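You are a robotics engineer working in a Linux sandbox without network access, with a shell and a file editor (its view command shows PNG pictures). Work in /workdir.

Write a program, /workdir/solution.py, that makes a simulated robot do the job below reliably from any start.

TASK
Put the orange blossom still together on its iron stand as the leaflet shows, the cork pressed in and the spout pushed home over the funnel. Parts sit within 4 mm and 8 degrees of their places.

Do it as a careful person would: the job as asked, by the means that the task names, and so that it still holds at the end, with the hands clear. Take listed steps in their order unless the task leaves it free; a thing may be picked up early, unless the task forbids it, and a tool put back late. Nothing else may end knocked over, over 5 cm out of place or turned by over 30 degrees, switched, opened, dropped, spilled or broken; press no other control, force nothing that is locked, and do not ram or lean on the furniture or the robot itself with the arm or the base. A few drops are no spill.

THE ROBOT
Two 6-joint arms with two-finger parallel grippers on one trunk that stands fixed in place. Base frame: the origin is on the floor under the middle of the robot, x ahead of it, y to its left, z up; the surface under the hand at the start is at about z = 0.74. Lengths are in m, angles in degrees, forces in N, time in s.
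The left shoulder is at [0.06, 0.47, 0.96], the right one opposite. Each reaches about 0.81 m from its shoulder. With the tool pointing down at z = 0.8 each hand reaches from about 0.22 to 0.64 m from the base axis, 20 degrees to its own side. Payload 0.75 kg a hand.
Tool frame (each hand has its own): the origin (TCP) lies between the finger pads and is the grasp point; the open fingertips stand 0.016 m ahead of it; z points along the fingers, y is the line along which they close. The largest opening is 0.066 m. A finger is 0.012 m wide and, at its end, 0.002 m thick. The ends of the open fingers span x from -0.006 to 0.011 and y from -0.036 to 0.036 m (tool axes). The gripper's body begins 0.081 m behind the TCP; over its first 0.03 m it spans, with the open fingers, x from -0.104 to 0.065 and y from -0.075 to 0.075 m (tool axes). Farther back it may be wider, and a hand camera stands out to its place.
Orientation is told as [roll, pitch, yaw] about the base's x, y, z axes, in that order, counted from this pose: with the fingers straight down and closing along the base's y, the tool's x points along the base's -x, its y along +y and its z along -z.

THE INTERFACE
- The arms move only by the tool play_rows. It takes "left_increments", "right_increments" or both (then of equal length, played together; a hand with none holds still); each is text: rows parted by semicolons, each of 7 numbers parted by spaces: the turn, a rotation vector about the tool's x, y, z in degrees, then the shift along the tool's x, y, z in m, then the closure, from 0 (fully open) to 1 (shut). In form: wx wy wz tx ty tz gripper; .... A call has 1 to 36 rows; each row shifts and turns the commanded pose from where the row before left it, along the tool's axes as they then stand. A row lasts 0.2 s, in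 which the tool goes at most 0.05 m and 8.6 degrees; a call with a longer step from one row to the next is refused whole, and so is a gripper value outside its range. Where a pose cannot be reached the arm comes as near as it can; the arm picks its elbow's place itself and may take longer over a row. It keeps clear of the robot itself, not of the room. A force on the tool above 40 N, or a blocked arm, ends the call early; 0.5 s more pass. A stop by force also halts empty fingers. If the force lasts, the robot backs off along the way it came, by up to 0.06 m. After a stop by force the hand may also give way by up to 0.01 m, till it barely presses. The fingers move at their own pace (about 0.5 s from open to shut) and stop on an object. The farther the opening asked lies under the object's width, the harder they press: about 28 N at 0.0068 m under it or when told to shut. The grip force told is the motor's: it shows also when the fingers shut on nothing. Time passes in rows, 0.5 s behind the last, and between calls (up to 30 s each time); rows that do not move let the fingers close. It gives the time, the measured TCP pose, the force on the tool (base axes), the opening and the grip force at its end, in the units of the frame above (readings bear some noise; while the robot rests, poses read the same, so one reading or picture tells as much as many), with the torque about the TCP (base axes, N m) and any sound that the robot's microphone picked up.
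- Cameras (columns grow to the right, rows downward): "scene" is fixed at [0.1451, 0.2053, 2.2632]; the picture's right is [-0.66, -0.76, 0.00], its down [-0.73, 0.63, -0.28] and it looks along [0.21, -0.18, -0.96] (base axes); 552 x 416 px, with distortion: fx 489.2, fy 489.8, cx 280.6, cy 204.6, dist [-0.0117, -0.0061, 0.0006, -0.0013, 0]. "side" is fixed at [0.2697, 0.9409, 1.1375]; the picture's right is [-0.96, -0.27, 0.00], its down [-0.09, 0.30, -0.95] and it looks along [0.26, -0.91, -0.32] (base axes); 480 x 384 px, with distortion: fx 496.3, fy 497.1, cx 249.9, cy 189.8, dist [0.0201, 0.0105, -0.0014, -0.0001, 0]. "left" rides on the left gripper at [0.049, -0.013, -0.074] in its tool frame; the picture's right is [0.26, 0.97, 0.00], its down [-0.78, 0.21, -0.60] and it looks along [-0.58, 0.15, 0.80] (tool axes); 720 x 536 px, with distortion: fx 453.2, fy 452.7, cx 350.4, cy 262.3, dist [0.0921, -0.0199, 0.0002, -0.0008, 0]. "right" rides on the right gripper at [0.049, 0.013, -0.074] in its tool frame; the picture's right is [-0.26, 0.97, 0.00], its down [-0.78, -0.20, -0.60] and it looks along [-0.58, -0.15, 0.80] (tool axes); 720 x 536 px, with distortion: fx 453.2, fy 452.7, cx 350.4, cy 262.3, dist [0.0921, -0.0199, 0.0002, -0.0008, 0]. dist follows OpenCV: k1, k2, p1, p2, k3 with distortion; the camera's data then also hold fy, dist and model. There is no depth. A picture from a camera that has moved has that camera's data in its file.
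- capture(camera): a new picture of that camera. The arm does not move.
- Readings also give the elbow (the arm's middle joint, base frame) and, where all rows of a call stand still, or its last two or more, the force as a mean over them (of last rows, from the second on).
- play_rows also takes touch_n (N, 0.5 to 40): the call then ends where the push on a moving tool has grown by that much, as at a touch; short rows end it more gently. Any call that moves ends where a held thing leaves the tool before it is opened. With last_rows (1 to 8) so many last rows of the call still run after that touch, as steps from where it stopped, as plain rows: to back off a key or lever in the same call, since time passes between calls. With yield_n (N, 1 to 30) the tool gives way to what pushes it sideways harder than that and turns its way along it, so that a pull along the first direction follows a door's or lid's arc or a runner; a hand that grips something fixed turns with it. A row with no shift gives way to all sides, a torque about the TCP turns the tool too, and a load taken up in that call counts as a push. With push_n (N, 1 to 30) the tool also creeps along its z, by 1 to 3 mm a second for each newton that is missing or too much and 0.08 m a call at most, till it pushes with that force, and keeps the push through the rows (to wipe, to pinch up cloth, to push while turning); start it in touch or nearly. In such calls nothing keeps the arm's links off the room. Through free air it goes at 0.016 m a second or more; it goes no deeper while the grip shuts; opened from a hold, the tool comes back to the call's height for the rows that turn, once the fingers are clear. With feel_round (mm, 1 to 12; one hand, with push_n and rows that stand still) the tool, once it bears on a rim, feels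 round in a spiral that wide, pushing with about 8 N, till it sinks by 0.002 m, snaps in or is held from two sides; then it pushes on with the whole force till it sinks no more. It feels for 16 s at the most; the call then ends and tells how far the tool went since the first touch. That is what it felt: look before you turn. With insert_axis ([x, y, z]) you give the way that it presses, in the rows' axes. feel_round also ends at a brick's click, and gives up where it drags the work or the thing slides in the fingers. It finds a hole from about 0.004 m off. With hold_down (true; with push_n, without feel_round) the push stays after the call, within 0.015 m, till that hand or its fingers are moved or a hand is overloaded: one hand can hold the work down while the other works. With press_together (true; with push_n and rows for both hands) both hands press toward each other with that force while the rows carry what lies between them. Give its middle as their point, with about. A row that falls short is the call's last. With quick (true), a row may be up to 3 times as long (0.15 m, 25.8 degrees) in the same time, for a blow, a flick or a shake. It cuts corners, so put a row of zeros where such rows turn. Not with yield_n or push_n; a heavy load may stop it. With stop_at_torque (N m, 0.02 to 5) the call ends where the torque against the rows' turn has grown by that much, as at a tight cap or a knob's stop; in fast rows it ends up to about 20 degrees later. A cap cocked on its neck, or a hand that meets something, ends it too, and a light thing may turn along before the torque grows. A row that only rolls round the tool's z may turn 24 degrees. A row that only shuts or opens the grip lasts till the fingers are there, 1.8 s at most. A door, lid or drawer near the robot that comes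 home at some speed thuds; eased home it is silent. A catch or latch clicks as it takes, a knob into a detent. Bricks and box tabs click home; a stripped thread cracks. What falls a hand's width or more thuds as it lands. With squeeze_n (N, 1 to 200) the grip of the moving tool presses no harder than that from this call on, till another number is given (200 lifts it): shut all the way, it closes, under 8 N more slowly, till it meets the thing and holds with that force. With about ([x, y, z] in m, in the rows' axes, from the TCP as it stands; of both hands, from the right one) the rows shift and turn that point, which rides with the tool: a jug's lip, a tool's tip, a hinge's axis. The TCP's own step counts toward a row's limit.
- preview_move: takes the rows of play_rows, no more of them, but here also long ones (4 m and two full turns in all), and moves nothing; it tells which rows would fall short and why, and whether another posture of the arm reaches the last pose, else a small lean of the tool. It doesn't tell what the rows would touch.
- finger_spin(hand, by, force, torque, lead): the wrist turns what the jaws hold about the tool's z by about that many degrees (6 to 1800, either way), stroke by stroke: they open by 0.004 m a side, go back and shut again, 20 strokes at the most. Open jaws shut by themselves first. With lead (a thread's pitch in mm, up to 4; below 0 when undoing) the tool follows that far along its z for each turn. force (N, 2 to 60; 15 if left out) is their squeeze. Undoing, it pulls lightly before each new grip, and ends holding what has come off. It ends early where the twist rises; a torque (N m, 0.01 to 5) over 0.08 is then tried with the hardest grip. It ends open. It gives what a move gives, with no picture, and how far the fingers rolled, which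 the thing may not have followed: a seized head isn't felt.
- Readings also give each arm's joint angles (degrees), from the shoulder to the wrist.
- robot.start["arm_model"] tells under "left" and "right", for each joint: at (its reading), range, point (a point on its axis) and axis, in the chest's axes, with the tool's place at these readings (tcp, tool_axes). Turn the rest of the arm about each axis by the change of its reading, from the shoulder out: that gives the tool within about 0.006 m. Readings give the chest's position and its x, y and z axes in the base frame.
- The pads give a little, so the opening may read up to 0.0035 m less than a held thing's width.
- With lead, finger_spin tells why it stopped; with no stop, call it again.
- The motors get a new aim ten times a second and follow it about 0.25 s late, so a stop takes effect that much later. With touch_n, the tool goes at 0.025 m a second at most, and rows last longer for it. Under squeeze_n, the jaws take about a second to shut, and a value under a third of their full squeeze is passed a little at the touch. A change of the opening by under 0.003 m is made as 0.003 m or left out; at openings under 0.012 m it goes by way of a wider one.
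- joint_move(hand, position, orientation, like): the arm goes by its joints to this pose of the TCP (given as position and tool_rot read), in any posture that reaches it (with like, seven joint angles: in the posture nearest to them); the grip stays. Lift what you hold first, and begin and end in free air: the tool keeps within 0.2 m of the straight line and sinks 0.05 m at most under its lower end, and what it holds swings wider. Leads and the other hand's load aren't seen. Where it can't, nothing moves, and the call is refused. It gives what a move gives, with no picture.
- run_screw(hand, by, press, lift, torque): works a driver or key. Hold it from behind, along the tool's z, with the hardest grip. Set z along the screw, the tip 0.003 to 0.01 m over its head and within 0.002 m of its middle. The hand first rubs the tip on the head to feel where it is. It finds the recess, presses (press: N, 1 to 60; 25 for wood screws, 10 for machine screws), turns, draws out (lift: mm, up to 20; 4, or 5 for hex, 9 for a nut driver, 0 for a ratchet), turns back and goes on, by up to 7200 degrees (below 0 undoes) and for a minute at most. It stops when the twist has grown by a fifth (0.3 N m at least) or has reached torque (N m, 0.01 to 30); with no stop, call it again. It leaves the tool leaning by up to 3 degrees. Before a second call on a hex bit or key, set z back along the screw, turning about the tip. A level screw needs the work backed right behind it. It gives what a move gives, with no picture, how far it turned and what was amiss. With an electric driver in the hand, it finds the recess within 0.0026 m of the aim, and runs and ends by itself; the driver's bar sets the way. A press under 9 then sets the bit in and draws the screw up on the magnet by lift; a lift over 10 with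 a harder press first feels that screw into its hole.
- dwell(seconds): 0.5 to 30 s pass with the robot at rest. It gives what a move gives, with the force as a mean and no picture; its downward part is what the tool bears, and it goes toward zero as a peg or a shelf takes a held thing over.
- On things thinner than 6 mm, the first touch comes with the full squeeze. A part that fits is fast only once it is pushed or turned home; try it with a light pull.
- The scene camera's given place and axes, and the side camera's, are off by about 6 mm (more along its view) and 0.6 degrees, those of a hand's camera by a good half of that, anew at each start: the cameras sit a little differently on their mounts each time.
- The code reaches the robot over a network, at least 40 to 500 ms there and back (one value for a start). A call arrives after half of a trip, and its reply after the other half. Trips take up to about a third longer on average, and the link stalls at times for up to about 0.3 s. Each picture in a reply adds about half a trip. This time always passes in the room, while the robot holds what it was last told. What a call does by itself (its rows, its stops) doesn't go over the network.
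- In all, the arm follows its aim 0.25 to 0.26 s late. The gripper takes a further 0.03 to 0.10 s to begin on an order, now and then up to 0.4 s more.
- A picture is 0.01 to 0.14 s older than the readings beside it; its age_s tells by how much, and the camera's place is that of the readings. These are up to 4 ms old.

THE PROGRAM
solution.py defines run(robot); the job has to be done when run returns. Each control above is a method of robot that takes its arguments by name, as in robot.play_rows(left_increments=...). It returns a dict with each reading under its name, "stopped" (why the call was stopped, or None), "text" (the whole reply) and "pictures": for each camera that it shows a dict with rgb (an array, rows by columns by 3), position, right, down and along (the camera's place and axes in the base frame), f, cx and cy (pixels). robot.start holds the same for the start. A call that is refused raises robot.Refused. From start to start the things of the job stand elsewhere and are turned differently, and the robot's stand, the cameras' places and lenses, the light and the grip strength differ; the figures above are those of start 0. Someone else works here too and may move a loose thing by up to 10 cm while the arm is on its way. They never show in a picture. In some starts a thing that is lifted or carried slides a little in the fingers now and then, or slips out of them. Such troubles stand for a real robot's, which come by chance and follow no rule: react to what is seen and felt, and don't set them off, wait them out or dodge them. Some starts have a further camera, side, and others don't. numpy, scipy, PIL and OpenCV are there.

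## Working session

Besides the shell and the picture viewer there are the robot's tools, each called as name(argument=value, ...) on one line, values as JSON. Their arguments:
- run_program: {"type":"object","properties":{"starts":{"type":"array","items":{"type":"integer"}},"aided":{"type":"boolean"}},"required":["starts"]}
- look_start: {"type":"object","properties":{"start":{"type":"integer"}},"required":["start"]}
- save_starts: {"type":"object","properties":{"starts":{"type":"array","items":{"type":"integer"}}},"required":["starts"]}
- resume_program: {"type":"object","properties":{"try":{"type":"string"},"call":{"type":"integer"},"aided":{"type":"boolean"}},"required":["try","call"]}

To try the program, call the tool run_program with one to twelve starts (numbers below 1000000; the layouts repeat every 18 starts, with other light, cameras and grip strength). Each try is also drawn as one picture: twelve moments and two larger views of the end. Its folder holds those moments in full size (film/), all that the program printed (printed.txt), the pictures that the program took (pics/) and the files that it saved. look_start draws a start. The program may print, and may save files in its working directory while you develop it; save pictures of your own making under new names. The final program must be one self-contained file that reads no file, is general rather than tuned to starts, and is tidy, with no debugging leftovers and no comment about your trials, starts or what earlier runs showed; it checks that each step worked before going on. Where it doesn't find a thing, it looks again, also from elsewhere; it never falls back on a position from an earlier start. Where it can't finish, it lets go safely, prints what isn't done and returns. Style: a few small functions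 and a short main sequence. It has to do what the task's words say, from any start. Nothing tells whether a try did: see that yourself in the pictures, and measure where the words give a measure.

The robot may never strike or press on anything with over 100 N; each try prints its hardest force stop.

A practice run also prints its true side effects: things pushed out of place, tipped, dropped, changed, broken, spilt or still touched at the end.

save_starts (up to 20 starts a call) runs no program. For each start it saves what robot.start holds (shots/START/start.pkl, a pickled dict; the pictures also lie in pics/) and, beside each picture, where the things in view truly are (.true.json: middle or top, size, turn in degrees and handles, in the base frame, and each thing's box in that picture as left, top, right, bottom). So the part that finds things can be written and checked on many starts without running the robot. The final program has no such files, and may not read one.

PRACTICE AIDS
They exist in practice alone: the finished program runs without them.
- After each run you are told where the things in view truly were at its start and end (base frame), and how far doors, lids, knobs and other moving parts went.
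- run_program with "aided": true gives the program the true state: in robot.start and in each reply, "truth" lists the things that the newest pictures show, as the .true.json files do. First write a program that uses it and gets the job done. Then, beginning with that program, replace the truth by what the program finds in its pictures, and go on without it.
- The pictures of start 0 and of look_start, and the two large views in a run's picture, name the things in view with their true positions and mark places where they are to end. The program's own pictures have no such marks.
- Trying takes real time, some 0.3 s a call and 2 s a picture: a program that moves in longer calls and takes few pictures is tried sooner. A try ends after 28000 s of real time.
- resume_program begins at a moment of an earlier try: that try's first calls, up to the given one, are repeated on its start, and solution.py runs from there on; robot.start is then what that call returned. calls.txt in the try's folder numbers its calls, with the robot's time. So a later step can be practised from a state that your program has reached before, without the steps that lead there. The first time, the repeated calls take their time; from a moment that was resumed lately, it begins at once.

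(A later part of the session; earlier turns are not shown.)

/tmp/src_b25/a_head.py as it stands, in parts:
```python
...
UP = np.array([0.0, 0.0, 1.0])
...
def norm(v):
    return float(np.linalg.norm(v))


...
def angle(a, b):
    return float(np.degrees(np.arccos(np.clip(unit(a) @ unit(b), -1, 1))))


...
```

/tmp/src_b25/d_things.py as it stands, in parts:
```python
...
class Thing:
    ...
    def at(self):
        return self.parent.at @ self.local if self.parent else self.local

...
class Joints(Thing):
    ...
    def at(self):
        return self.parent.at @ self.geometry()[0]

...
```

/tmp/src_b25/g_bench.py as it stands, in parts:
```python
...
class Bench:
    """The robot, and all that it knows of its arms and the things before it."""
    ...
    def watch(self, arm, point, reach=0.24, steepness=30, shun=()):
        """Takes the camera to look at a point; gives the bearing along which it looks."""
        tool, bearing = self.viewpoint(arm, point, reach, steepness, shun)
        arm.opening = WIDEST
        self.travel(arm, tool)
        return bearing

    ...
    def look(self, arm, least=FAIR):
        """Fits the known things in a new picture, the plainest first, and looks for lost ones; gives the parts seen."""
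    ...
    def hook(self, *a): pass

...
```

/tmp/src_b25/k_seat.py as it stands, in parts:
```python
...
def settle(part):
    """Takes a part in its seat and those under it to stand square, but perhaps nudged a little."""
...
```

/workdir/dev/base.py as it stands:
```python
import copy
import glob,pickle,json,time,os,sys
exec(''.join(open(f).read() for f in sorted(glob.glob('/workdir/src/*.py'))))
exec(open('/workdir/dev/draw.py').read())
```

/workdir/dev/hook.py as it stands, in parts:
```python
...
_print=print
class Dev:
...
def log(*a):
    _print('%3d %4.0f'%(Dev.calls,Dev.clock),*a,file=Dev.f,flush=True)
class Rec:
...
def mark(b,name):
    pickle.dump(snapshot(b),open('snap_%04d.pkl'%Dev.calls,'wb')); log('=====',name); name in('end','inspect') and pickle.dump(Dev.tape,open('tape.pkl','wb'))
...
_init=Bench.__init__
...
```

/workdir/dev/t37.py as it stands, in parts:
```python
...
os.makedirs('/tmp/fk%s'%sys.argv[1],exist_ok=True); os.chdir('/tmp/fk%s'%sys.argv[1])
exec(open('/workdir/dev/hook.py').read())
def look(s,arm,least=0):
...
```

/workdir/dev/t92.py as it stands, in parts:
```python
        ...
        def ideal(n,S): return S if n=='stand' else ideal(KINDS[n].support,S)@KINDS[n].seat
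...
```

```bash
cd /workdir; for r in 020 021; do echo "== $r"; ls runs/${r}_start13 | tr '\n' ' '; tail -45 runs/${r}_start13/solution.py | cut -c1-220 | grep -v '^SNAP'; cut -c1-190 runs/${r}_start13/log.txt | tail -60; done
```

```text
== 020
calls.txt film film.png log.txt o0669.jpg o0671.jpg o0673.jpg o0728.jpg o0729.jpg pics printed.txt r0669.png r0671.png r0673.png r0728.png r0729.png snap_0666.pkl snap_0676.pkl snap_0724.pkl snap_0730.pkl solution.py tape.pkl def _played(r,b,paths,**k):
    for a,p in paths.items(): Dev.tape.append(('play',Dev.calls,a.name,joints_for(a.side,a.aim),a.joints.read.copy(),np.array(p)-a.joints.local,a.held and a.held.name,Dev.force[a.name],Dev.clock))
_wrap(Bench,'play',_played)
_wrap(Bench,'grip',lambda r,b,arm,*a,**k:log('grip',arm.name[0],'gap %.1f'%(arm.gap*1000),'force',Dev.last[arm.name+'_gripper_force']))
def _carry(b,part,leg):
    Dev.part=part
    if leg.arm is None: return log('LEG none')
    T=part.at@leg.grip; E=(leg.support.at if leg.support else UPRIGHT)@leg.local@leg.grip
    log('LEG',part.name,leg.arm.name,'ease %.2f'%leg.ease,'to',leg.support.name if leg.support else leg.local[:2,3]*1000,'tilt %.0f az %.0f -> tilt %.0f az %.0f'%(angle(T[:3,2],-UP),heading(T[:3,2]),angle(E[:3,2],-UP),he
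_wrap(None,'carry',None,_carry)
for _n in('take','set_down','let_go','inspect','recover'): _wrap(None,_n,None,lambda b,*a,_n=_n,**k:mark(b,_n))
for _n in('press','brace','press_cork'): _wrap(None,_n,None,lambda b,*a,_n=_n,**k:mark(b,_n))
for _n in('run','lower','rise'): _wrap(Seating,_n,None,lambda s,*a,_n=_n,**k:mark(s.bench,'seat.'+_n))
_wrap(Seating,'look',lambda r,s,*a:log('offset %.1f %.1f turned %.1f'%(*(1000*np.array(s.offset())),misfit(s.part,s.target(0))[2])))
def _part(b,p,*a): Dev.part=p
_wrap(None,'inspect',None,_part)
def _sat(r,b,p):
    if p.parent: log('SITS',p.name,r,'%.1f %.1f %.1f'%tuple(np.array(misfit(p,b.parts[p.kind.support].at@p.kind.seat))*(1000,1000,1)))
_wrap(None,'sits',_sat)
def _pull(b,arm,grip,track):
    Dev.part=b.parts['stand']; log('LEG pull',arm.name,*['%s %.0f'%(1000*t[:2,3],heading(t[:3,0])) for t in track[[0,-1]]])
_wrap(None,'pull',None,_pull)
def begin(robot):
    r=Rec(robot); b=Bench(r)
    if 'SNAP' in globals(): revive(b,pickle.loads(zlib.decompress(base64.b64decode(SNAP[min(SNAP,key=lambda t:abs(t-robot.start['clock']))]))))
    return b


def tell(b,arm):
    b.robot.capture(camera=arm.name)
    log('TRUE',' | '.join('%s %s y%s t%s'%(k[:4],np.array(Dev.truth[k]['centre'])*1000,Dev.truth[k]['yaw'],Dev.truth[k]['tilt']) for k in (Dev.part.name,'cooler','pan','boiler','stand') if k in Dev.truth))
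def run(robot):
    b=begin(robot); L,R=b.arms
    try:
        if L.held:
            Dev.part=L.held; settle(b.parts['cooler'])
            ok=push_spout(b,L); log('snapped',ok); tell(b,R)
            let_go(b,L,b.parts['cooler']); settle(b.parts['cooler']); b.look(L); b.look(R); sits(b,Dev.part); tell(b,L)
        else:
            Dev.part=c=b.parts['cork']; settle(c); ok=press_cork(b,c); log('snapped',ok); tell(b,R)
        print(ok)
    except Exception: log(traceback.format_exc()); print(traceback.format_exc()[-300:])
    mark(b,'end')

697 1377   go r 3 at [477 -69 928] miss [ 1.2 -1.3 -0.2] 0.3d sag [ 3.6  0.   0.  -1.1  0.4  0. ] F [  2.4 -21.2   3.3] gap 66.0
698 1378   go l 3 at [ 498   92  928] miss [ 3.6  4.3  0.6] 0.7d sag [ 5.5 -0.3 -0.2 -2.7 -0.6 -0. ] F [ 3.7 23.4 -1.3] gap 15.8
698 1378   go r 3 at [477 -69 928] miss [ 1.1 -1.2 -0.2] 0.3d sag [ 3.8  0.   0.  -1.2  0.3  0.2] F [ -1.  -24.9   6.9] gap 66.0
699 1379   go l 3 at [ 498   92  928] miss [ 3.4  4.   0.2] 0.6d sag [ 5.5 -0.3 -0.2 -2.7 -0.6  0. ] F [ 2.9 24.8 -0.9] gap 15.8
699 1379   go r 3 at [477 -69 927] miss [ 1.  -1.1 -0.4] 0.2d sag [ 3.9 -0.   0.  -1.3  0.   0.3] F [ -2.4 -25.8   3.9] gap 66.0
700 1380   go l 3 at [ 498   92  927] miss [ 3.3  4.3 -0.3] 0.6d sag [ 5.5 -0.3 -0.2 -2.8 -0.6 -0. ] F [  1.3  26.4   3.1] gap 15.8
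700 1380   go r 3 at [477 -69 928] miss [ 1.  -1.1 -0.4] 0.2d sag [ 4.1  0.   0.  -1.2  0.1  0.3] F [ -0.4 -24.4  -1.1] gap 66.0
701 1382   go l 3 at [ 498   91  927] miss [ 3.5  3.1 -0.3] 0.5d sag [ 5.5 -0.4 -0.2 -2.8 -0.6 -0.2] F [  1.3  27.3   3.9] gap 15.8
701 1382   go r 3 at [477 -69 928] miss [ 1.  -1.2  0.1] 0.3d sag [ 4.3  0.   0.  -0.8  0.2  0.3] F [ -0.9 -25.4  -0.8] gap 66.0
702 1383   go l 3 at [ 498   90  927] miss [ 3.5  3.3 -0.3] 0.4d sag [ 5.5 -0.4 -0.2 -2.6 -0.6 -0.2] F [  4.6  24.5   1.5] gap 15.8
702 1383   go r 3 at [477 -68 928] miss [ 0.9 -1.7  0.3] 0.3d sag [ 4.5  0.   0.  -0.5  0.4  0.2] F [ -5.  -28.5   2.6] gap 66.0
703 1384   go l 3 at [ 498   90  927] miss [ 3.5  3.7 -0.3] 0.5d sag [ 5.5 -0.4 -0.2 -2.5 -0.6 -0.2] F [ 7.6 21.  -1.1] gap 15.8
703 1384   go r 3 at [477 -68 928] miss [ 1.  -1.5  0.1] 0.2d sag [ 4.7  0.1  0.  -0.3  0.4  0.1] F [ -6.9 -31.6   6.4] gap 66.0
704 1386   go l 3 at [ 498   91  927] miss [ 3.8  4.4 -0.5] 0.7d sag [ 5.5 -0.4 -0.2 -2.6 -0.6 -0.1] F [ 6.7 23.3 -1.6] gap 15.8
704 1386   go r 3 at [478 -67 928] miss [ 1.3 -1.2  0.3] 0.1d sag [ 4.9  0.1  0.  -0.2  0.4  0. ] F [ -5.1 -29.    5.5] gap 66.0
705 1387   go l 3 at [ 498   91  927] miss [ 4.   4.8 -0.5] 0.9d sag [ 5.5 -0.4 -0.2 -3.  -0.6  0. ] F [ 6.7 24.2 -3.7] gap 15.8
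705 1387   go r 3 at [478 -67 929] miss [ 1.3 -0.8  0.6] 0.5d sag [ 5.1  0.1  0.  -0.3  0.1  0. ] F [ -3.5 -31.    5.2] gap 66.0
706 1388   go l 4 at [ 498   90  927] miss [ 3.6  3.8 -0.1] 0.5d sag [ 5.5 -0.4 -0.2 -3.  -0.6  0.1] F [ 8.7 19.9 -2.9] gap 15.8
706 1388   go r 4 at [477 -68 928] miss [ 0.4 -1.4 -0.2] 0.3d sag [ 5.2  0.1 -0.1 -0.5  0.1  0.1] F [  2.4 -25.5   0.9] gap 66.0
707 1390   go l 3 at [ 498   90  927] miss [ 3.5  4.  -0.1] 0.5d sag [ 5.5 -0.4 -0.2 -3.  -0.4  0.1] F [ 8.9 21.6 -2.9] gap 15.8
707 1390   go r 3 at [477 -67 928] miss [ 0.5 -1.2 -0. ] 0.3d sag [ 5.3  0.1 -0.4 -0.7  0.1  0.3] F [ -6.9 -33.    2.5] gap 66.0
708 1391   go l 3 at [ 498   90  927] miss [ 3.4  4.2 -0. ] 0.4d sag [ 5.5 -0.4 -0.2 -2.9 -0.4 -0.2] F [ 5.8 23.3 -1.1] gap 15.8
708 1391   go r 3 at [478 -66 929] miss [ 1.2  0.1  0.9] 0.1d sag [ 5.3  0.1 -0.2 -0.7  0.1  0.2] F [ -8.4 -34.2   7.3] gap 66.0
709 1393   go l 4 at [ 498   90  927] miss [ 4.2  4.5 -0.5] 0.6d sag [ 5.5 -0.4 -0.2 -2.6 -0.5 -0.4] F [  3.7  26.8   3.7] gap 15.8
709 1393   go r 4 at [478 -66 929] miss [ 1.5 -0.6  0.7] 0.2d sag [ 5.5  0.1 -0.2 -0.7  0.1  0. ] F [  0.5 -29.4   5.1] gap 66.0
710 1394   go l 4 at [ 499   89  927] miss [ 4.5  4.  -0.3] 0.7d sag [ 5.5 -0.4 -0.2 -2.4 -0.6 -0.3] F [ 5.5 21.2 -1.1] gap 15.8
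710 1394   go r 4 at [478 -66 928] miss [ 1.2 -1.   0.4] 0.3d sag [ 5.5  0.1 -0.1 -0.7 -0.  -0.1] F [ -0.9 -30.3   7.2] gap 66.0
711 1396   go l 4 at [ 498   89  927] miss [ 4.2  4.2 -0.3] 0.6d sag [ 5.5 -0.6 -0.2 -2.2 -0.8 -0.3] F [ 6.  20.6 -2.6] gap 15.8
711 1396   go r 4 at [478 -66 928] miss [ 0.8 -1.3 -0.2] 0.2d sag [ 5.5  0.1 -0.1 -0.9 -0.2 -0. ] F [  1.7 -28.4   5.9] gap 66.0
712 1397   go l 3 at [ 498   89  927] miss [ 3.8  4.  -0.3] 0.6d sag [ 5.5 -0.6 -0.2 -2.2 -0.7 -0.3] F [ 9.9 16.7 -3.6] gap 15.8
712 1397   go r 3 at [477 -66 928] miss [ 0.7 -1.1 -0.1] 0.2d sag [ 5.5  0.1 -0.1 -0.9 -0.2 -0. ] F [ -0.4 -28.4   3.5] gap 66.0
713 1398   go l 3 at [ 497   90  927] miss [ 3.1  5.1 -0.3] 0.6d sag [ 5.5 -0.6 -0.3 -2.2 -0.7 -0.4] F [ 9.5 18.5 -2.1] gap 15.8
713 1398   go r 3 at [477 -65 928] miss [ 0.6 -0.8  0.3] 0.2d sag [ 5.5  0.1 -0.2 -0.9 -0.2 -0. ] F [ -4.9 -32.    5.3] gap 66.0
714 1400   go l 3 at [ 498   90  927] miss [ 3.5  5.3 -0.3] 0.7d sag [ 5.5 -0.5 -0.5 -2.3 -0.7 -0.3] F [  4.6  27.1   0. ] gap 15.8
714 1400   go r 3 at [478 -65 928] miss [ 1.1 -0.3  0.5] 0.1d sag [ 5.5  0.1 -0.2 -0.8  0.  -0. ] F [ -6.6 -34.    7.2] gap 66.0
715 1401   go l 4 at [ 498   89  927] miss [ 3.8  4.5 -0.5] 0.8d sag [ 5.5 -0.6 -0.5 -2.6 -0.7 -0.3] F [  3.   27.7   3. ] gap 15.8
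715 1401   go r 4 at [478 -64 928] miss [ 1.  -0.   0.3] 0.1d sag [ 5.5  0.1 -0.1 -0.7  0.  -0.2] F [ -2.8 -30.8   7.3] gap 66.0
716 1403   go l 4 at [ 498   89  927] miss [ 3.9  4.7 -0.5] 0.7d sag [ 5.5 -0.6 -0.5 -2.6 -0.7 -0.4] F [  3.   25.4   1.5] gap 15.8
716 1403   go r 4 at [478 -65 928] miss [ 0.9 -0.6  0. ] 0.1d sag [ 5.5  0.1 -0.1 -0.7  0.  -0.2] F [ -0.1 -30.3   5.6] gap 66.0
717 1404   go l 4 at [ 498   88  927] miss [ 4.1  4.  -0.3] 0.5d sag [ 5.5 -0.6 -0.5 -2.6 -0.7 -0.3] F [  2.4  27.5   1.1] gap 15.8
717 1404   go r 4 at [478 -65 928] miss [ 0.8 -0.7 -0.1] 0.1d sag [ 5.5  0.1 -0.  -0.7 -0.  -0.2] F [  0.9 -30.4   4.6] gap 66.0
718 1406   go l 4 at [ 498   88  927] miss [ 4.1  4.2 -0.2] 0.7d sag [ 5.5 -0.6 -0.5 -2.6 -0.7 -0.2] F [  3.2  26.9   0.8] gap 15.8
718 1406   go r 4 at [478 -65 928] miss [ 0.7 -1.1 -0.3] 0.1d sag [ 5.5  0.1 -0.  -0.7 -0.1 -0.2] F [ -1.5 -31.5   4.4] gap 66.0
719 1407   go l 3 at [ 498   88  927] miss [ 4.1  4.  -0.2] 0.6d sag [ 5.5 -0.6 -0.5 -2.6 -0.8 -0.1] F [ 5.4 23.  -2.4] gap 15.8
719 1407   go r 3 at [478 -64 928] miss [ 0.7 -1.1 -0.3] 0.1d sag [ 5.5  0.1 -0.  -0.7 -0.1 -0.2] F [ -1.3 -30.1   2.6] gap 66.0
720 1408   go l 3 at [ 498   88  927] miss [ 4.   4.4 -0.3] 0.6d sag [ 5.5 -0.7 -0.4 -2.6 -0.9 -0.1] F [10.  20.3 -3.9] gap 15.8
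720 1408   go r 3 at [478 -64 928] miss [ 0.7 -1.2 -0.3] 0.2d sag [ 5.5  0.1 -0.  -0.5 -0.1 -0.2] F [ -1.4 -31.8   4.2] gap 66.0
721 1409   go l 3 at [ 498   88  927] miss [ 4.   4.6 -0.3] 0.6d sag [ 5.5 -0.7 -0.4 -2.6 -1.  -0.1] F [ 8.6 21.1 -2.5] gap 15.8
721 1409   go r 3 at [478 -64 928] miss [ 0.7 -0.9 -0.2] 0.2d sag [ 5.5  0.1 -0.  -0.6 -0.1 -0.2] F [ -2.3 -30.3   2. ] gap 66.0
723 1413   go r 7 at [ 467 -117  928] miss [-0.8  1.4  0.5] 0.5d sag [-0.2 -0.4  0.2 -0.5  0.1 -0. ] F [ 4.6  2.3 -3.5] gap 66.0
723 1413 snapped False
724 1413 TRUE spou [ 511.  114.  917.] y79.0 t2 | cool [ 489.    7.  947.] y79.0 t0 | pan [ 487.    1.  869.] y10.0 t0 | boil [ 487.    0.  795.] y93.0 t0 | stan [ 498.   58.  748.] y79.0 t0
724 1413 ===== let_go
726 1416 grip l gap 27.7 force 0.1
727 1419   go l 10 at [ 449  101  924] miss [ 0.   2.9 -3.5] 0.8d sag [ 0.4 -0.6 -0.2  0.3  0.1  0.1] F [ 2.6 -4.4 -3.6] gap 27.7
728 1419 look l spout 0.87 pan 0.45 coole 0.56 ring 0.52 funne 0.80 bottl 0.82 | err [ 1.8  0.6 -0.1] tilt 4.3/8.0 yaw 78.3/78.0 rel [ 0.9 -1.   0.1] off [ 4.5 -0.4 -1. ]
729 1419 look r coole 0.65 pan 0.50 lid 0.75 cork 0.77 ring 0.65 | err [ 2.8  1.6 -0.3] tilt 4.4/8.0 yaw 78.0/78.0 rel [ 1.3 -1.3 -0.3] off [ 3.9 -0.4 -1. ]
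729 1419 SITS spout False 4.0 -1.0 4.3
730 1419 TRUE spou [ 512.  114.  916.] y78.0 t8 | cool [ 489.    7.  947.] y79.0 t0 | pan [ 487.    1.  869.] y10.0 t0 | boil [ 487.    0.  795.] y93.0 t0 | stan [ 498.   58.  748.] y79.0 t0
730 1419 ===== end
== 021
calls.txt film film.png log.txt o0669.jpg o0671.jpg o0673.jpg pics printed.txt r0669.png r0671.png r0673.png snap_0666.pkl snap_0708.pkl solution.py tape.pkl def _sat(r,b,p):
    if p.parent: log('SITS',p.name,r,'%.1f %.1f %.1f'%tuple(np.array(misfit(p,b.parts[p.kind.support].at@p.kind.seat))*(1000,1000,1)))
_wrap(None,'sits',_sat)
def _pull(b,arm,grip,track):
    Dev.part=b.parts['stand']; log('LEG pull',arm.name,*['%s %.0f'%(1000*t[:2,3],heading(t[:3,0])) for t in track[[0,-1]]])
_wrap(None,'pull',None,_pull)
def begin(robot):
    r=Rec(robot); b=Bench(r)
    if 'SNAP' in globals(): revive(b,pickle.loads(zlib.decompress(base64.b64decode(SNAP[min(SNAP,key=lambda t:abs(t-robot.start['clock']))]))))
    return b


def tell(b,arm):
    b.robot.capture(camera=arm.name)
    log('TRUE',' | '.join('%s %s y%s t%s'%(k[:4],np.array(Dev.truth[k]['centre'])*1000,Dev.truth[k]['yaw'],Dev.truth[k]['tilt']) for k in (Dev.part.name,'cooler') if k in Dev.truth))
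def run(robot):
    b=begin(robot); L,R=b.arms; c=b.parts['cooler']
    try:
        Dev.part=L.held; settle(c); brace(b,R,c); way=-c.at[:3,0]
        st={a:a.tool.at for a in (L,R)}; mid=c.at[:3,3].copy()
        def step(T,bias,wig=np.zeros(6)):
            w=T[:3,:3]@way; s={a:T@st[a] for a in st}
            gone={a:(a.tool.at-s[a])[:3,3]@w for a in s}; dr=np.mean(list(gone.values()))
            b.move({a:nudged(shifted(s[a],w*(gone[a]-dr+(bias if a is L else -bias))),wig*(a is L)) for a in s},0.005)
            return min(abs(a.force@w) for a in s),max(abs(a.force@w) for a in s)
        for i in range(14):
            if step(UPRIGHT,0.004)[0]>16: break
        for i in range(10):
            ph=i*2.4; step(UPRIGHT,0.0005,np.r_[0.0025*np.cos(ph),0,0.0025*np.sin(ph),0.03*np.sin(2*ph),0,0.03*np.cos(2*ph)])
        log('wiggled',b.snapped); tell(b,L)
        for z in(8,16,24,30): step(mm(0,0,z),0.001)
        tell(b,L)
        for k in range(1,9): T=pose(mid)@mm(-20*k,0,30)@turn(2,1.4*k)@pose(-mid); step(T,0.001)
        tell(b,L)
        for i in range(16):
            if step(T,0.004)[1]>34 or b.snapped: break
        tell(b,L)
        for i in range(10):
            ph=i*2.4; step(T,0.0007,np.r_[0.0025*np.cos(ph),0,0.0025*np.sin(ph),0.03*np.sin(2*ph),0,0.03*np.cos(2*ph)])
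        log('wiggled',b.snapped); tell(b,L)
        print(b.snapped)
    except Exception: log(traceback.format_exc()[-300:]); print(traceback.format_exc()[-200:]); tell(b,L)
    mark(b,'end')

680 1352   go l 2 at [ 500   95  927] miss [ 4.6  6.  -0.3] 0.7d sag [ 3.  -0.3  0.2 -1.4 -0.6 -0.2] F [-0.4 19.8  6.9] gap 15.8
680 1352   go r 2 at [477 -71 928] miss [ 1.6 -1.5  0.9] 0.6d sag [ 1.1 -0.   0.  -0.2 -0.4 -0.4] F [ -9.4 -16.6   7.2] gap 66.0
681 1354   go l 1 at [ 498   93  928] miss [-0.1 -0.2  0.5] 0.3d sag [ 3.  -0.3  0.2 -1.2 -0.7  0. ] F [  1.3  17.7   7.2] gap 15.8
681 1354   go r 1 at [476 -74 927] miss [ 1.  -0.6  0. ] 0.5d sag [ 1.1  0.  -0.1 -0.7 -0.2 -0.3] F [ 2.1 -5.6  3.1] gap 66.0
682 1355   go l 2 at [ 493   93  927] miss [-0.7  0.8 -1.8] 0.8d sag [ 3.  -0.4  0.2 -1.8 -0.7  0.8] F [10.   7.  -0.9] gap 15.8
682 1355   go r 2 at [474 -73 928] miss [-0.7 -0.4  0.4] 0.4d sag [ 1.1  0.  -0.1 -0.1 -0.2 -0.5] F [ -6.4 -14.5   3.1] gap 66.0
683 1356   go l 2 at [ 494   93  927] miss [-1.5  0.6  2.1] 0.9d sag [ 2.7 -0.3  0.  -2.4 -1.1  0.3] F [  3.   12.4   1.5] gap 15.8
683 1356   go r 2 at [475 -73 927] miss [-0.1 -0.7  0.2] 0.3d sag [ 1.2  0.1 -0.1  0.3 -0.2 -1. ] F [ -9.8 -15.7   5. ] gap 66.0
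684 1357   go l 2 at [ 497   92  928] miss [ 0.2 -0.5 -1.5] 0.6d sag [ 2.8 -0.4 -0.1 -1.7 -0.8 -0.5] F [ 0.  17.8 -0.5] gap 15.8
684 1357   go r 2 at [477 -74 927] miss [ 1.5 -1.3  0. ] 0.4d sag [ 1.4  0.1 -0.1  0.3 -0.2 -1.3] F [ -7.6 -17.5   6.5] gap 66.0
685 1358   go l 2 at [ 496   93  927] miss [ 3.1  0.2  0.8] 0.4d sag [ 3.2 -0.4  0.2 -1.3 -0.3 -0.1] F [  3.9  15.3   4. ] gap 15.8
685 1358   go r 2 at [476 -73 927] miss [ 1.  -0.7 -0.3] 0.2d sag [ 1.5  0.1 -0.1  0.3 -0.3 -1.3] F [ -3.4 -15.2   5.3] gap 66.0
686 1359   go l 2 at [ 497   92  927] miss [-0.9 -0.1  1. ] 0.5d sag [ 2.9 -0.4  0.2 -1.9 -0.5  0.5] F [  1.6  15.9   4.7] gap 15.8
686 1359   go r 2 at [476 -73 927] miss [ 1.1 -0.6 -0.2] 0.4d sag [ 1.6  0.1 -0.1  0.2 -0.2 -1.3] F [ -1.5 -14.2  -0.1] gap 66.0
687 1360   go l 2 at [ 495   94  927] miss [ 0.3  1.3 -2.6] 0.2d sag [ 3.1 -0.6 -0.  -1.6 -0.5  0.2] F [ 8.7  8.4 -2.1] gap 15.8
687 1360   go r 2 at [475 -72 928] miss [-0.   0.1  0.6] 0.4d sag [ 1.6  0.1 -0.1  0.2  0.1 -1. ] F [ -3.7 -15.5   3. ] gap 66.0
688 1361   go l 2 at [ 496   93  927] miss [ 1.6  0.9  2.1] 1.1d sag [ 3.3 -0.4  0.  -1.5 -0.5 -0.7] F [-1.2 21.1  4.8] gap 15.8
688 1361   go r 2 at [476 -73 928] miss [ 0.4 -0.2  0.5] 0.4d sag [ 1.6  0.2 -0.1 -0.1  0.2 -0.6] F [ -7.1 -16.    5.4] gap 66.0
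689 1362   go l 2 at [ 497   92  927] miss [-0.8 -0.2 -0.5] 0.1d sag [ 3.2 -0.4  0.  -1.7 -0.6 -0.6] F [-0.6 20.2  4.9] gap 15.8
689 1362   go r 2 at [477 -73 928] miss [ 1.4 -0.2  0.3] 0.3d sag [ 1.6  0.2 -0.1 -0.5  0.2 -0.4] F [ -8.6 -16.6   6.2] gap 66.0
690 1363   go l 2 at [ 495   93  927] miss [ 1.8  1.  -1.1] 0.8d sag [ 3.5 -0.5  0.1 -1.5 -0.7 -0.1] F [ 10.2   9.2   2.6] gap 15.8
690 1363   go r 2 at [475 -72 928] miss [ 0.1 -0.3  0.3] 0.1d sag [ 1.6  0.2 -0.1 -0.5  0.2 -0.4] F [ -6.9 -15.3   3.7] gap 66.0
690 1363 wiggled False
691 1363 TRUE spou [ 507.  107.  917.] y79.0 t1 | cool [ 486.    0.  948.] y79.0 t0
692 1365   go l 2 at [ 494   93  927] miss [-1.7  1.7 -7.9] 1.0d sag [ 3.2 -1.1 -0.  -2.5 -0.9 -0.1] F [ 7.9 10.3 -3.5] gap 15.8
692 1365   go r 2 at [475 -72 927] miss [-0.3 -0.3 -7.8] 0.9d sag [ 1.7 -0.5 -0.   0.2  0.4 -0.4] F [ -2.1 -16.7  -4. ] gap 66.0
693 1366   go l 4 at [ 494   92  935] miss [-1.4  0.8 -7.6] 1.3d sag [ 3.2 -1.4 -0.2 -2.5 -0.4  0.1] F [ 5.2 12.1 -6.8] gap 15.8
693 1366   go r 4 at [475 -73 934] miss [-0.8 -1.4 -9.4] 1.3d sag [ 1.7 -1.1 -0.3  0.5  0.7 -0.5] F [  1.8 -14.1  -9.2] gap 66.0
694 1368   go l 4 at [ 496   91  952] miss [ 0.6  0.2  1. ] 0.4d sag [ 3.2 -1.2 -0.3 -2.2 -0.2  0.3] F [ 2.5 17.1 -7.3] gap 15.8
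694 1368   go r 4 at [476 -73 950] miss [ 0.6 -1.4 -1.3] 0.3d sag [ 1.9 -1.2 -0.5  0.5  0.7 -0.4] F [ -2.5 -16.5  -8. ] gap 66.0
695 1369   go l 2 at [ 497   92  958] miss [ 1.5  1.   0.9] 0.4d sag [ 3.4 -1.3 -0.3 -1.9 -0.4  0.1] F [ 4.8 16.4 -5.6] gap 15.8
695 1369   go r 2 at [477 -72 957] miss [ 1.3 -1.1 -0.2] 0.2d sag [ 2.  -1.3 -0.5  0.4  0.5 -0.4] F [ -4.1 -18.4  -8.2] gap 66.0
696 1369 TRUE spou [ 508.  106.  948.] y79.0 t1 | cool [488.  -1. 978.] y79.0 t0
697 1371   go l 5 at [ 474   92  957] miss [ 1.2  1.1  0.2] 0.3d sag [ 3.6 -1.3 -0.2 -2.  -0.4  0. ] F [ 6.9 12.5 -5. ] gap 15.8
697 1371   go r 5 at [459 -72 957] miss [ 1.8 -0.7 -0.2] 0.4d sag [ 2.2 -1.5 -0.1  0.4  0.5 -0.3] F [  3.4 -13.2  -8.6] gap 66.0
698 1373   go l 5 at [ 450   94  958] miss [-0.4  2.3  1.1] 0.3d sag [ 3.6 -1.1 -0.7 -1.9 -0.8 -0.1] F [ 6.6 13.  -5.7] gap 15.8
698 1373   go r 5 at [439 -72 958] miss [-0.1 -0.   0.4] 0.2d sag [ 2.2 -1.4 -0.2  0.3  0.4 -0. ] F [  3.3 -15.6  -9.8] gap 66.0
699 1374   go l 5 at [ 429   92  957] miss [-0.  -0.   0.2] 0.1d sag [ 3.6 -1.  -0.6 -2.  -0.8 -0.2] F [ 6.9 14.1 -5. ] gap 15.8
699 1374   go r 5 at [421 -74 958] miss [ 0.3 -1.3  1. ] 0.5d sag [ 2.4 -1.  -0.3  0.6  0.9 -0.3] F [  3.8 -15.5  -8.8] gap 66.0
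700 1376   go l 5 at [ 406   92  958] miss [-0.4  1.1  0.6] 0.3d sag [ 3.6 -0.8 -0.8 -2.3 -0.6  0.1] F [ 5.5 15.6 -6.1] gap 15.8
700 1376   go r 5 at [403 -73 957] miss [ 0.4 -0.4  0.2] 0.2d sag [ 2.4 -1.  -0.4  0.6  0.8 -0.4] F [  4.4 -17.5  -8.6] gap 66.0
701 1378   go l 5 at [ 382   91  959] miss [-1.5 -0.5  2.1] 0.5d sag [ 3.3 -0.8 -0.6 -2.6 -1.1  0.3] F [ 4.5 17.7 -4.6] gap 15.8
701 1378   go r 5 at [384 -72 959] miss [ 0.2  0.5  2. ] 0.2d sag [ 2.4 -0.8 -0.2  0.6  0.9 -0.5] F [  3.7 -17.1  -9.4] gap 66.0
702 1380   go l 5 at [ 360   89  957] miss [-2.  -1.1  0. ] 0.4d sag [ 3.  -0.8 -0.7 -2.5 -1.1  0. ] F [ 3.7 16.6 -4. ] gap 15.8
702 1380   go r 5 at [365 -71 957] miss [-1.1 -0.  -0.6] 0.2d sag [ 2.3 -0.8 -0.5  0.5  0.8 -0.4] F [  3.4 -17.8  -9.2] gap 66.0
703 1381   go l 5 at [ 339   87  959] miss [-0.9 -0.9  1.8] 0.2d sag [ 2.9 -0.8 -0.7 -2.5 -1.2  0.1] F [ 1.9 26.  -1. ] gap 15.8
703 1381   go r 5 at [348 -68 959] miss [ 0.5  1.3  1.4] 0.1d sag [ 2.1 -0.8 -0.2  0.5  0.9 -0.5] F [  3.6 -17.3  -8.1] gap 66.0
704 1383   go l 5 at [ 316   84  956] miss [-1.2 -1.7 -0.9] 0.4d sag [ 2.7 -0.9 -0.6 -2.3 -1.1 -0.2] F [  0.5  26.7   0.1] gap 15.8
704 1383   go r 5 at [329 -68 956] miss [ 0.2 -0.8 -1.1] 0.1d sag [ 2.3 -0.9 -0.3  0.5  0.9 -0.3] F [  5.4 -17.9  -8.7] gap 66.0
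705 1383 TRUE spou [ 324.  114.  946.] y90.0 t3 | cool [ 325.    5.  976.] y90.0 t0
706 1384   go l 2 at [ 317   86  957] miss [-0.3  4.4 -0.2] 0.8d sag [ 2.7 -0.8 -1.  -2.7 -1.6 -0.5] F [-0.4 33.8  1.1] gap 15.8
706 1384   go r 2 at [330 -66 958] miss [ 1.3 -2.9  0.6] 0.2d sag [ 2.7 -0.9 -0.5  0.9  0.8 -0.3] F [ -4.5 -32.   -4.7] gap 66.0
707 1386 STOP stopped in row 1 (left hand): the force on the tool passed its limit at 40 N (the readings are from after the stop); the commanded pose is now the measured one
707 1386 f(*a,**k)
  File "solution.py", line 939, in play
    raise Trouble(f"the arm stopped ({cut_short})")
<run_path>.Trouble: the arm stopped (stopped in row 1 (left hand): the force on the tool passed its limit at 40 N (the readings are from after the stop); the commanded pose is now the measur

708 1386 TRUE spou [ 328.  118.  945.] y90.0 t6 | cool [ 329.    7.  967.] y90.0 t5
708 1386 ===== end
```

```bash
cd /workdir; python3 dev/t92.py 'runs/025_*' boiler pan | grep -E 'runs|fit (boiler|pan|sieve|ring|cooler)' | cut -c1-100; cat build.py; grep -n "STEP fit cork" runs/025_*/log.txt; tail -3 runs/025_start49/calls.txt
```

```text
runs/025_start48/tape.pkl
   260 fit boiler seat.lower boi* [ 0.1 -0.2]
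   264 fit boiler let_go boi [ 0.1 -0.2]
   299 fit pan seat.lower boi [ 0.1 -0.2] | pan* [ 0.5  1.2]
   303 fit pan let_go boi [ 0.1 -0.2] | pan [ 0.5  1.2]
   319 fit pan take boi [ 0.1 -0.2]
   336 fit pan seat.lower boi [ 0.1 -0.2] | pan* [-0.4  0.7]
   340 fit pan let_go boi [ 0.1 -0.2] | pan [-0.4  0.7]
   414 fit ring seat.lower boi [ 0.1 -0.2] | pan [ 0.1 -0.2]
   418 fit ring let_go boi [ 0.1 -0.2] | pan [-0.4  0.7]
   459 fit cooler seat.lower boi [ 0.1 -0.2] | pan [ 0.5 -1. ]
runs/025_start49/tape.pkl
   126 fit boiler seat.lower boi* [-1.3 -1.9]
   133 fit boiler seat.lower boi* [ 1.3 -0.4]
   137 fit boiler let_go boi [ 0.3  1.3]
   170 fit pan seat.lower boi [ 0.3  1.3] | pan* [ 0.8  0.5]
   174 fit pan let_go boi [ 0.3  1.3] | pan [ 0.8  0.5]
   212 fit sieve seat.lower boi [ 0.3  1.3] | pan [-0. -0.]
   247 fit ring seat.lower boi [ 0.3  1.3] | pan [-0. -0.]
   256 fit ring seat.lower boi [ 0.3  1.3] | pan [-0. -0.]
   263 fit ring seat.lower boi [ 0.8  0.5] | pan [-0. -0.]
   269 fit ring seat.lower boi [ 0.8  0.5] | pan [ 0.5 -0.9]
   273 fit ring let_go boi [ 0.8  0.5] | pan [ 0.5 -0.9]
   315 fit cooler seat.lower boi [ 1.3 -0.4] | pan [ 1.  -1.8]
   316 fit cooler seat.lower boi [ 1.3 -0.4] | pan [ 0.1 -2.3]
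   322 fit cooler seat.rise boi [ 0.5 -0.9] | pan [ 0.1 -2.3]
runs/025_start50/tape.pkl
runs/025_start51/tape.pkl
   168 fit boiler seat.lower boi* [ 0.8 -2.4]
   172 fit boiler let_go boi [ 0.8 -2.4]
   197 fit pan review boi [-0.4 -1.7] | pan [-0.2 -2.6]
   235 fit sieve seat.lower boi [-0.4 -1.7] | pan [ 0.8 -2.4]
   296 fit ring seat.lower boi [-0.4 -1.7] | pan [ 0.8 -2.4]
   302 fit ring seat.lower boi [-0.4 -1.7] | pan [ 0.8 -2.4]
   356 fit cooler seat.lower boi [-0.4 -1.7] | pan [ 1.1 -3.4]
   357 fit cooler seat.lower boi [-0.4 -1.7] | pan [ 1.1 -3.4]
   364 fit cooler seat.lower boi [-0.2 -2.6] | pan [ 1.1 -3.4]
   368 fit cooler let_go boi [-0.2 -2.6] | pan [ 1.1 -3.4]
runs/025_start52/tape.pkl
   247 fit boiler seat.lower boi* [-0.8 -0.7]
   254 fit boiler seat.lower boi* [ 1.   0.1]
   258 fit boiler let_go boi [ 1.   0.1]
   295 fit pan seat.lower boi [ 1.   0.1] | pan* [ 0.1 -0.3]
   299 fit pan let_go boi [ 1.   0.1] | pan [ 0.1 -0.3]
   386 fit ring seat.lower boi [ 1.   0.1] | pan [ 0.1 -0.3]
   387 fit ring seat.lower boi [ 1.   0.1] | pan [ 0.1 -0.3]
   422 fit ring let_go boi [ 1.   0.1] | pan [ 1.4 -0.8]
   481 fit cooler seat.lower boi [ 1.   0.1] | pan [ 1.   0.1]
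   485 fit cooler let_go boi [ 1.   0.1] | pan [ 1.   0.1]
runs/025_start53/tape.pkl
   278 fit boiler seat.lower boi* [-1.4 -2.1]
   279 fit boiler seat.lower boi* [-1.7 -1.1]
   285 fit boiler seat.lower boi* [ 1.8 -2.1]
   286 fit boiler seat.lower boi* [ 2.1 -3. ]
   308 fit boiler seat.lower boi* [-1.4 -2.1]
   312 fit boiler let_go boi [-0.1 -2.7]
   348 fit pan seat.lower boi [-0.1 -2.7] | pan* [-0.4 -1.8]
   358 fit pan seat.lower boi [ 1.2 -0.2] | pan* [ 0.9  0.8]
   362 fit pan let_go boi [ 1.2 -0.2] | pan [-0.1  0.5]
   378 fit pan take boi [-1.4 -2.1]
   400 fit pan seat.lower boi [-1.4 -2.1] | pan* [-1.   0.1]
   401 fit pan seat.lower boi [-1.4 -2.1] | pan* [-2.  -0.2]
   407 fit pan seat.lower boi [-1.7 -1.1] | pan* [-0.7  2.4]
   411 fit pan let_go boi [-1.7 -1.1] | pan [-2.3 -2.4]
   454 fit sieve seat.lower boi [-1.7 -1.1] | pan [-1.7 -1.1]
   462 fit sieve seat.lower boi [-1.7 -1.1] | pan [-2.  -0.2]
   498 fit ring seat.lower boi [-1.7 -1.1] | pan [-0.7 -0.8]
   502 fit ring let_go boi [-1.7 -1.1] | pan [-2.6 -1.4]
   557 fit cooler seat.lower boi [-1.7 -1.1] | pan [-1.4 -2.1]
runs/025_start54/tape.pkl
   286 fit boiler seat.lower boi* [-1.3  0.7]
   287 fit boiler seat.lower boi* [-1.2 -0.3]
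   295 fit boiler seat.lower boi* [ 0.9 -1.2]
   299 fit boiler let_go boi [ 0.9 -1.2]
   331 fit pan seat.lower boi [ 0.9 -1.2] | pan* [-0.2 -0.2]
   335 fit pan let_go boi [-0.1 -1.2] | pan [-0.2 -0.2]
   378 fit sieve let_go boi [-0.1 -1.2] | pan [ 0.8 -0.2]
   411 fit ring let_go boi [-0.  -2.2] | pan [-1.  -2.3]
   467 fit cooler seat.lower boi [ 1.  -2.2] | pan [-0.  -2.2]
   468 fit cooler seat.lower boi [ 1.  -2.2] | pan [-1.  -2.3]
runs/025_start55/tape.pkl
   271 fit boiler seat.lower boi* [-1.1 -0.2]
   275 fit boiler let_go boi [-2.1 -0.2]
   307 fit pan seat.lower boi [-2.1 -0.2] | pan* [-1.1  0.8]
   311 fit pan let_go boi [-2.1 -0.2] | pan [-2.1 -0.2]
   356 fit sieve review boi [-2.1 -0.2] | pan [-2.1  0.7]
   390 fit ring seat.lower boi [-2.1 -0.2] | pan [-2.1 -0.2]
   391 fit ring seat.lower boi [-2.1 -0.2] | pan [-2.1 -0.2]
   402 fit ring let_go boi [-2.1 -0.2] | pan [-3.1 -0.3]
   468 fit cooler seat.lower boi [-1.1 -0.2] | pan [-1.  -1.2]
runs/025_start57/tape.pkl
   253 fit boiler seat.lower boi* [-0.5 -1.5]
   257 fit boiler let_go boi [-0.5 -1.5]
   290 fit pan seat.lower boi [-0.5 -1.5] | pan* [ 0.3 -0.3]
   297 fit pan seat.lower boi [-0.7 -0.5] | pan* [ 0.2  0.6]
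   298 fit pan seat.lower boi [-0.7 -0.5] | pan* [-0.8  0.5]
   301 fit pan let_go boi [-0.7 -0.5] | pan [-0.8  0.5]
   439 fit cooler seat.lower boi [-1.5 -1.6] | pan [-0.7 -0.5]
   440 fit cooler seat.lower boi [-1.7 -0.7] | pan [-0.7 -0.5]
   445 fit cooler seat.rise boi [-1.7 -0.7] | pan [-0.7 -0.5]
   464 fit cooler seat.lower boi [-1.7 -0.7] | pan [-0.7 -0.5]
   468 fit cooler let_go boi [-1.7 -0.7] | pan [-0.7 -0.5]
runs/025_start58/tape.pkl
   230 fit boiler seat.lower boi* [-0.4  0.4]
   231 fit boiler seat.lower boi* [-1.4  0. ]
   234 fit boiler let_go boi [-1.4  0. ]
   266 fit pan seat.lower boi [-1.4  0. ] | pan* [-0.4  0.4]
   270 fit pan let_go boi [-1.4  0. ] | pan [-1.4  0. ]
   329 fit sieve seat.lower boi [-1.4  0. ] | pan [-0.4  0.4]
   387 fit ring seat.lower boi [-1.  -0.9] | pan [-0.4  0.4]
   444 fit cooler seat.lower boi [-0.4  0.4] | pan [-0.1 -0.6]
runs/025_start59/tape.pkl
   217 fit boiler seat.lower boi* [-0.9 -1.6]
   227 fit boiler seat.lower boi* [ 0.5 -1.9]
   231 fit boiler let_go boi [ 1.3 -1.4]
   262 fit pan seat.lower boi [ 1.3 -1.4] | pan* [-0.  -1.1]
   266 fit pan let_go boi [ 1.3 -1.4] | pan [-0.  -1.1]
   304 fit sieve seat.lower boi [ 0.5 -1.9] | pan [-0.9 -1.6]
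   376 fit cooler seat.lower boi [ 0.5 -1.9] | pan [-0.4 -2.4]
   380 fit cooler let_go boi [ 1.3 -1.4] | pan [-0.4 -2.4]
runs/025_start60/tape.pkl
import sys,glob,base64,zlib,os
src=''.join(open(f).read() for f in sorted(glob.glob('/workdir/src/*.py'))); snaps={}
for extra in sys.argv[1:]:
    if extra.endswith('.pkl'):
        call=int(extra[-8:-4]); t=[float(l.split()[1]) for l in open(os.path.dirname(extra)+'/calls.txt') if l.split()[0]==str(call)][0]
        snaps[t]=base64.b64encode(zlib.compress(open(extra,'rb').read())).decode()
    else: src+='\n\n'+open('/workdir/dev/'+extra+'.py').read()
if snaps: src+='\nSNAP=%r\n'%snaps
open('/workdir/solution.py','w').write(src)
runs/025_start48/log.txt:579:464 1075 STEP fit cork
runs/025_start49/log.txt:428:342  772 STEP fit cork
runs/025_start50/log.txt:682:549 1320 STEP fit cork
runs/025_start51/log.txt:464:369  813 STEP fit cork
runs/025_start52/log.txt:609:486 1158 STEP fit cork
runs/025_start53/log.txt:699:562 1405 STEP fit cork
runs/025_start54/log.txt:590:472  989 STEP fit cork
runs/025_start55/log.txt:614:497 1116 STEP fit cork
runs/025_start57/log.txt:593:469 1124 STEP fit cork
runs/025_start58/log.txt:559:449 1013 STEP fit cork
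runs/025_start59/log.txt:475:381  903 STEP fit cork
runs/025_start60/log.txt:478:377  847 STEP fit cork
645 1397.4 s capture
646 1403.6 s play_rows
647 1410.7 s play_rows
```

```bash
cd /workdir; cat > dev/x9.py <<'E'
def run(robot):
    b=Bench(Rec(robot)); L,R=b.arms
    try:
        c=Dev.part=b.parts['cooler']; mid=ideal(b.parts['pan'])[:3,3]+(0,0,0.025)
        for arm,want,reach,steep in ((L,-100,.33,20),(R,90,.33,20),(L,-70,.33,20),(R,60,.33,20),(L,-45,.33,20),(R,30,.33,20),(L,-15,.33,30),(R,60,.28,10),(L,-60,.28,10),(R,45,.33,45),(L,-45,.33,45)):
            settle(c); mark(b,'gauge')
            got=b.watch(arm,mid,reach,steep,[want+d for d in(-60,60,-120,120,180)]*2); b.look(arm)
            e=arm.lens.at[:3,3]-mid
            log('VIEW',arm.name,want,got,'reach %.2f steep %.0f'%(norm(e),90-angle(e,UP)))
    except Exception: log(traceback.format_exc()); _print(traceback.format_exc()[-300:])
    mark(b,'end')
E
ls runs/025_start49/snap_034* runs/025_start51/snap_036* runs/025_start59/snap_038* runs/025_start58/snap_04[45]*; python3 build.py draw hook x9 runs/025_start49/snap_0342.pkl runs/025_start51/snap_0369.pkl runs/025_start59/snap_0381.pkl
```

```text
runs/025_start49/snap_0342.pkl
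runs/025_start49/snap_0345.pkl
runs/025_start51/snap_0360.pkl
runs/025_start51/snap_0365.pkl
runs/025_start51/snap_0369.pkl
runs/025_start58/snap_0445.pkl
runs/025_start58/snap_0449.pkl
runs/025_start58/snap_0452.pkl
runs/025_start59/snap_0381.pkl
runs/025_start59/snap_0384.pkl
```

resume_program(try="025_start49", call=342, aided=true)

```text
start 49: the program crashed; ended at 773 s after 0 calls; force stops 0; side effects: none; picture: runs/026_start49/film.png
truly, at the start (base frame, m): iron stand middle [0.563, 0.093, 0.748], turned 76.0 degrees; copper boiler middle [0.434, 0.58, 0.79], turned -154.0 degrees; blossom pan middle [0.664, 0.519, 0.776], turned -138.0 degrees; sieve disc middle [0.382, 0.354, 0.755], turned -55.0 degrees; cork ring middle [0.591, 0.322, 0.745], turned -1.0 degrees; copper cooler middle [0.629, -0.338, 0.792], turned 118.0 degrees; copper lid middle [0.382, -0.372, 0.765], turned -135.0 degrees; blossom water bottle middle [0.397, -0.18, 0.792], turned -127.0 degrees; tin funnel middle [0.412, -0.044, 0.763], turned 87.0 degrees; spout pipe middle [0.344, 0.095, 0.748], turned -112.0 degrees; cork stopper middle [0.525, -0.081, 0.753], turned 137.0 degrees; funnel block middle [0.345, -0.015, 0.751], turned -90.0 degrees; stopper block middle [0.335, -0.1, 0.749], turned -90.0 degrees
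truly, at the end (base frame, m): iron stand middle [0.503, 0.006, 0.748], turned 60.0 degrees; copper boiler middle [0.474, -0.046, 0.795], turned 37.0 degrees; blossom pan middle [0.475, -0.047, 0.869], turned -167.0 degrees; sieve disc middle [0.475, -0.049, 0.864], turned 157.0 degrees; cork ring middle [0.476, -0.049, 0.907], turned 35.0 degrees; copper cooler middle [0.477, -0.045, 0.947], turned 60.0 degrees; copper lid middle [0.382, -0.372, 0.765], turned -135.0 degrees; blossom water bottle middle [0.397, -0.18, 0.792], turned -127.0 degrees; tin funnel middle [0.382, 0.213, 0.763], turned -89.0 degrees; spout pipe middle [0.344, 0.095, 0.748], turned -112.0 degrees; cork stopper middle [0.516, -0.221, 0.753], turned 23.0 degrees; funnel block middle [0.345, -0.015, 0.751], turned -90.0 degrees; stopper block middle [0.335, -0.1, 0.749], turned -90.0 degrees; leaflet middle [0.8, 0.145, 0.873], turned -95.0 degrees
Traceback (most recent call last):
  File "solution.py", line 2360, in run
    b=Bench(Rec(robot)); L,R=b.arms
  File "solution.py", line 2349, in _begin
    _init(b,robot); Dev.bench=b
    ~~~~~^^^^^^^^^
  File "solution.py", line 975, in __init__
    self.top, self.berth = free_top(robot.start["pictures"]["scene"]), None   # the berth is the stand's chosen pose
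                                    ~~~~~~~~~~~~~~~~~~~~~~~^^^^^^^^^
KeyError: 'scene'
```

```bash
cd /workdir; d=$(ls -d runs/026*); grep -E "look|VIEW|Error|Trouble" $d/log.txt | cut -c1-220
```

```text
(no output)
```

```bash
cd /workdir; python3 - <<'E'
import sys; sys.path.insert(0,'/workdir/dev'); from ed import sub
sub('dev/hook.py',"""    _init(b,robot); Dev.bench=b
""","""    if 'SNAP' in globals(): robot.start=dict(robot.start,pictures={'scene':None}); globals()['free_top']=lambda p:None
    _init(b,robot); Dev.bench=b
""")
E
python3 build.py draw hook x9 runs/025_start49/snap_0342.pkl
```

```text
(no output)
```

resume_program(try="025_start49", call=342, aided=true)

```text
start 49: the program ran to its end; ended at 854 s after 25 calls; force stops 0; side effects: none; picture: runs/027_start49/film.png
truly, at the start (base frame, m): iron stand middle [0.563, 0.093, 0.748], turned 76.0 degrees; copper boiler middle [0.434, 0.58, 0.79], turned -154.0 degrees; blossom pan middle [0.664, 0.519, 0.776], turned -138.0 degrees; sieve disc middle [0.382, 0.354, 0.755], turned -55.0 degrees; cork ring middle [0.591, 0.322, 0.745], turned -1.0 degrees; copper cooler middle [0.629, -0.338, 0.792], turned 118.0 degrees; copper lid middle [0.382, -0.372, 0.765], turned -135.0 degrees; blossom water bottle middle [0.397, -0.18, 0.792], turned -127.0 degrees; tin funnel middle [0.412, -0.044, 0.763], turned 87.0 degrees; spout pipe middle [0.344, 0.095, 0.748], turned -112.0 degrees; cork stopper middle [0.525, -0.081, 0.753], turned 137.0 degrees; funnel block middle [0.345, -0.015, 0.751], turned -90.0 degrees; stopper block middle [0.335, -0.1, 0.749], turned -90.0 degrees
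truly, at the end (base frame, m): iron stand middle [0.503, 0.006, 0.748], turned 60.0 degrees; copper boiler middle [0.474, -0.046, 0.795], turned 37.0 degrees; blossom pan middle [0.475, -0.047, 0.869], turned -167.0 degrees; cork ring middle [0.476, -0.049, 0.907], turned 35.0 degrees; copper cooler middle [0.477, -0.045, 0.947], turned 60.0 degrees; copper lid middle [0.382, -0.372, 0.765], turned -135.0 degrees; blossom water bottle middle [0.397, -0.18, 0.792], turned -127.0 degrees; tin funnel middle [0.382, 0.213, 0.763], turned -89.0 degrees; spout pipe middle [0.344, 0.095, 0.748], turned -112.0 degrees; cork stopper middle [0.516, -0.221, 0.753], turned 23.0 degrees; stopper block middle [0.335, -0.1, 0.749], turned -90.0 degrees; funnel block middle [0.345, -0.015, 0.751], turned -90.0 degrees
```

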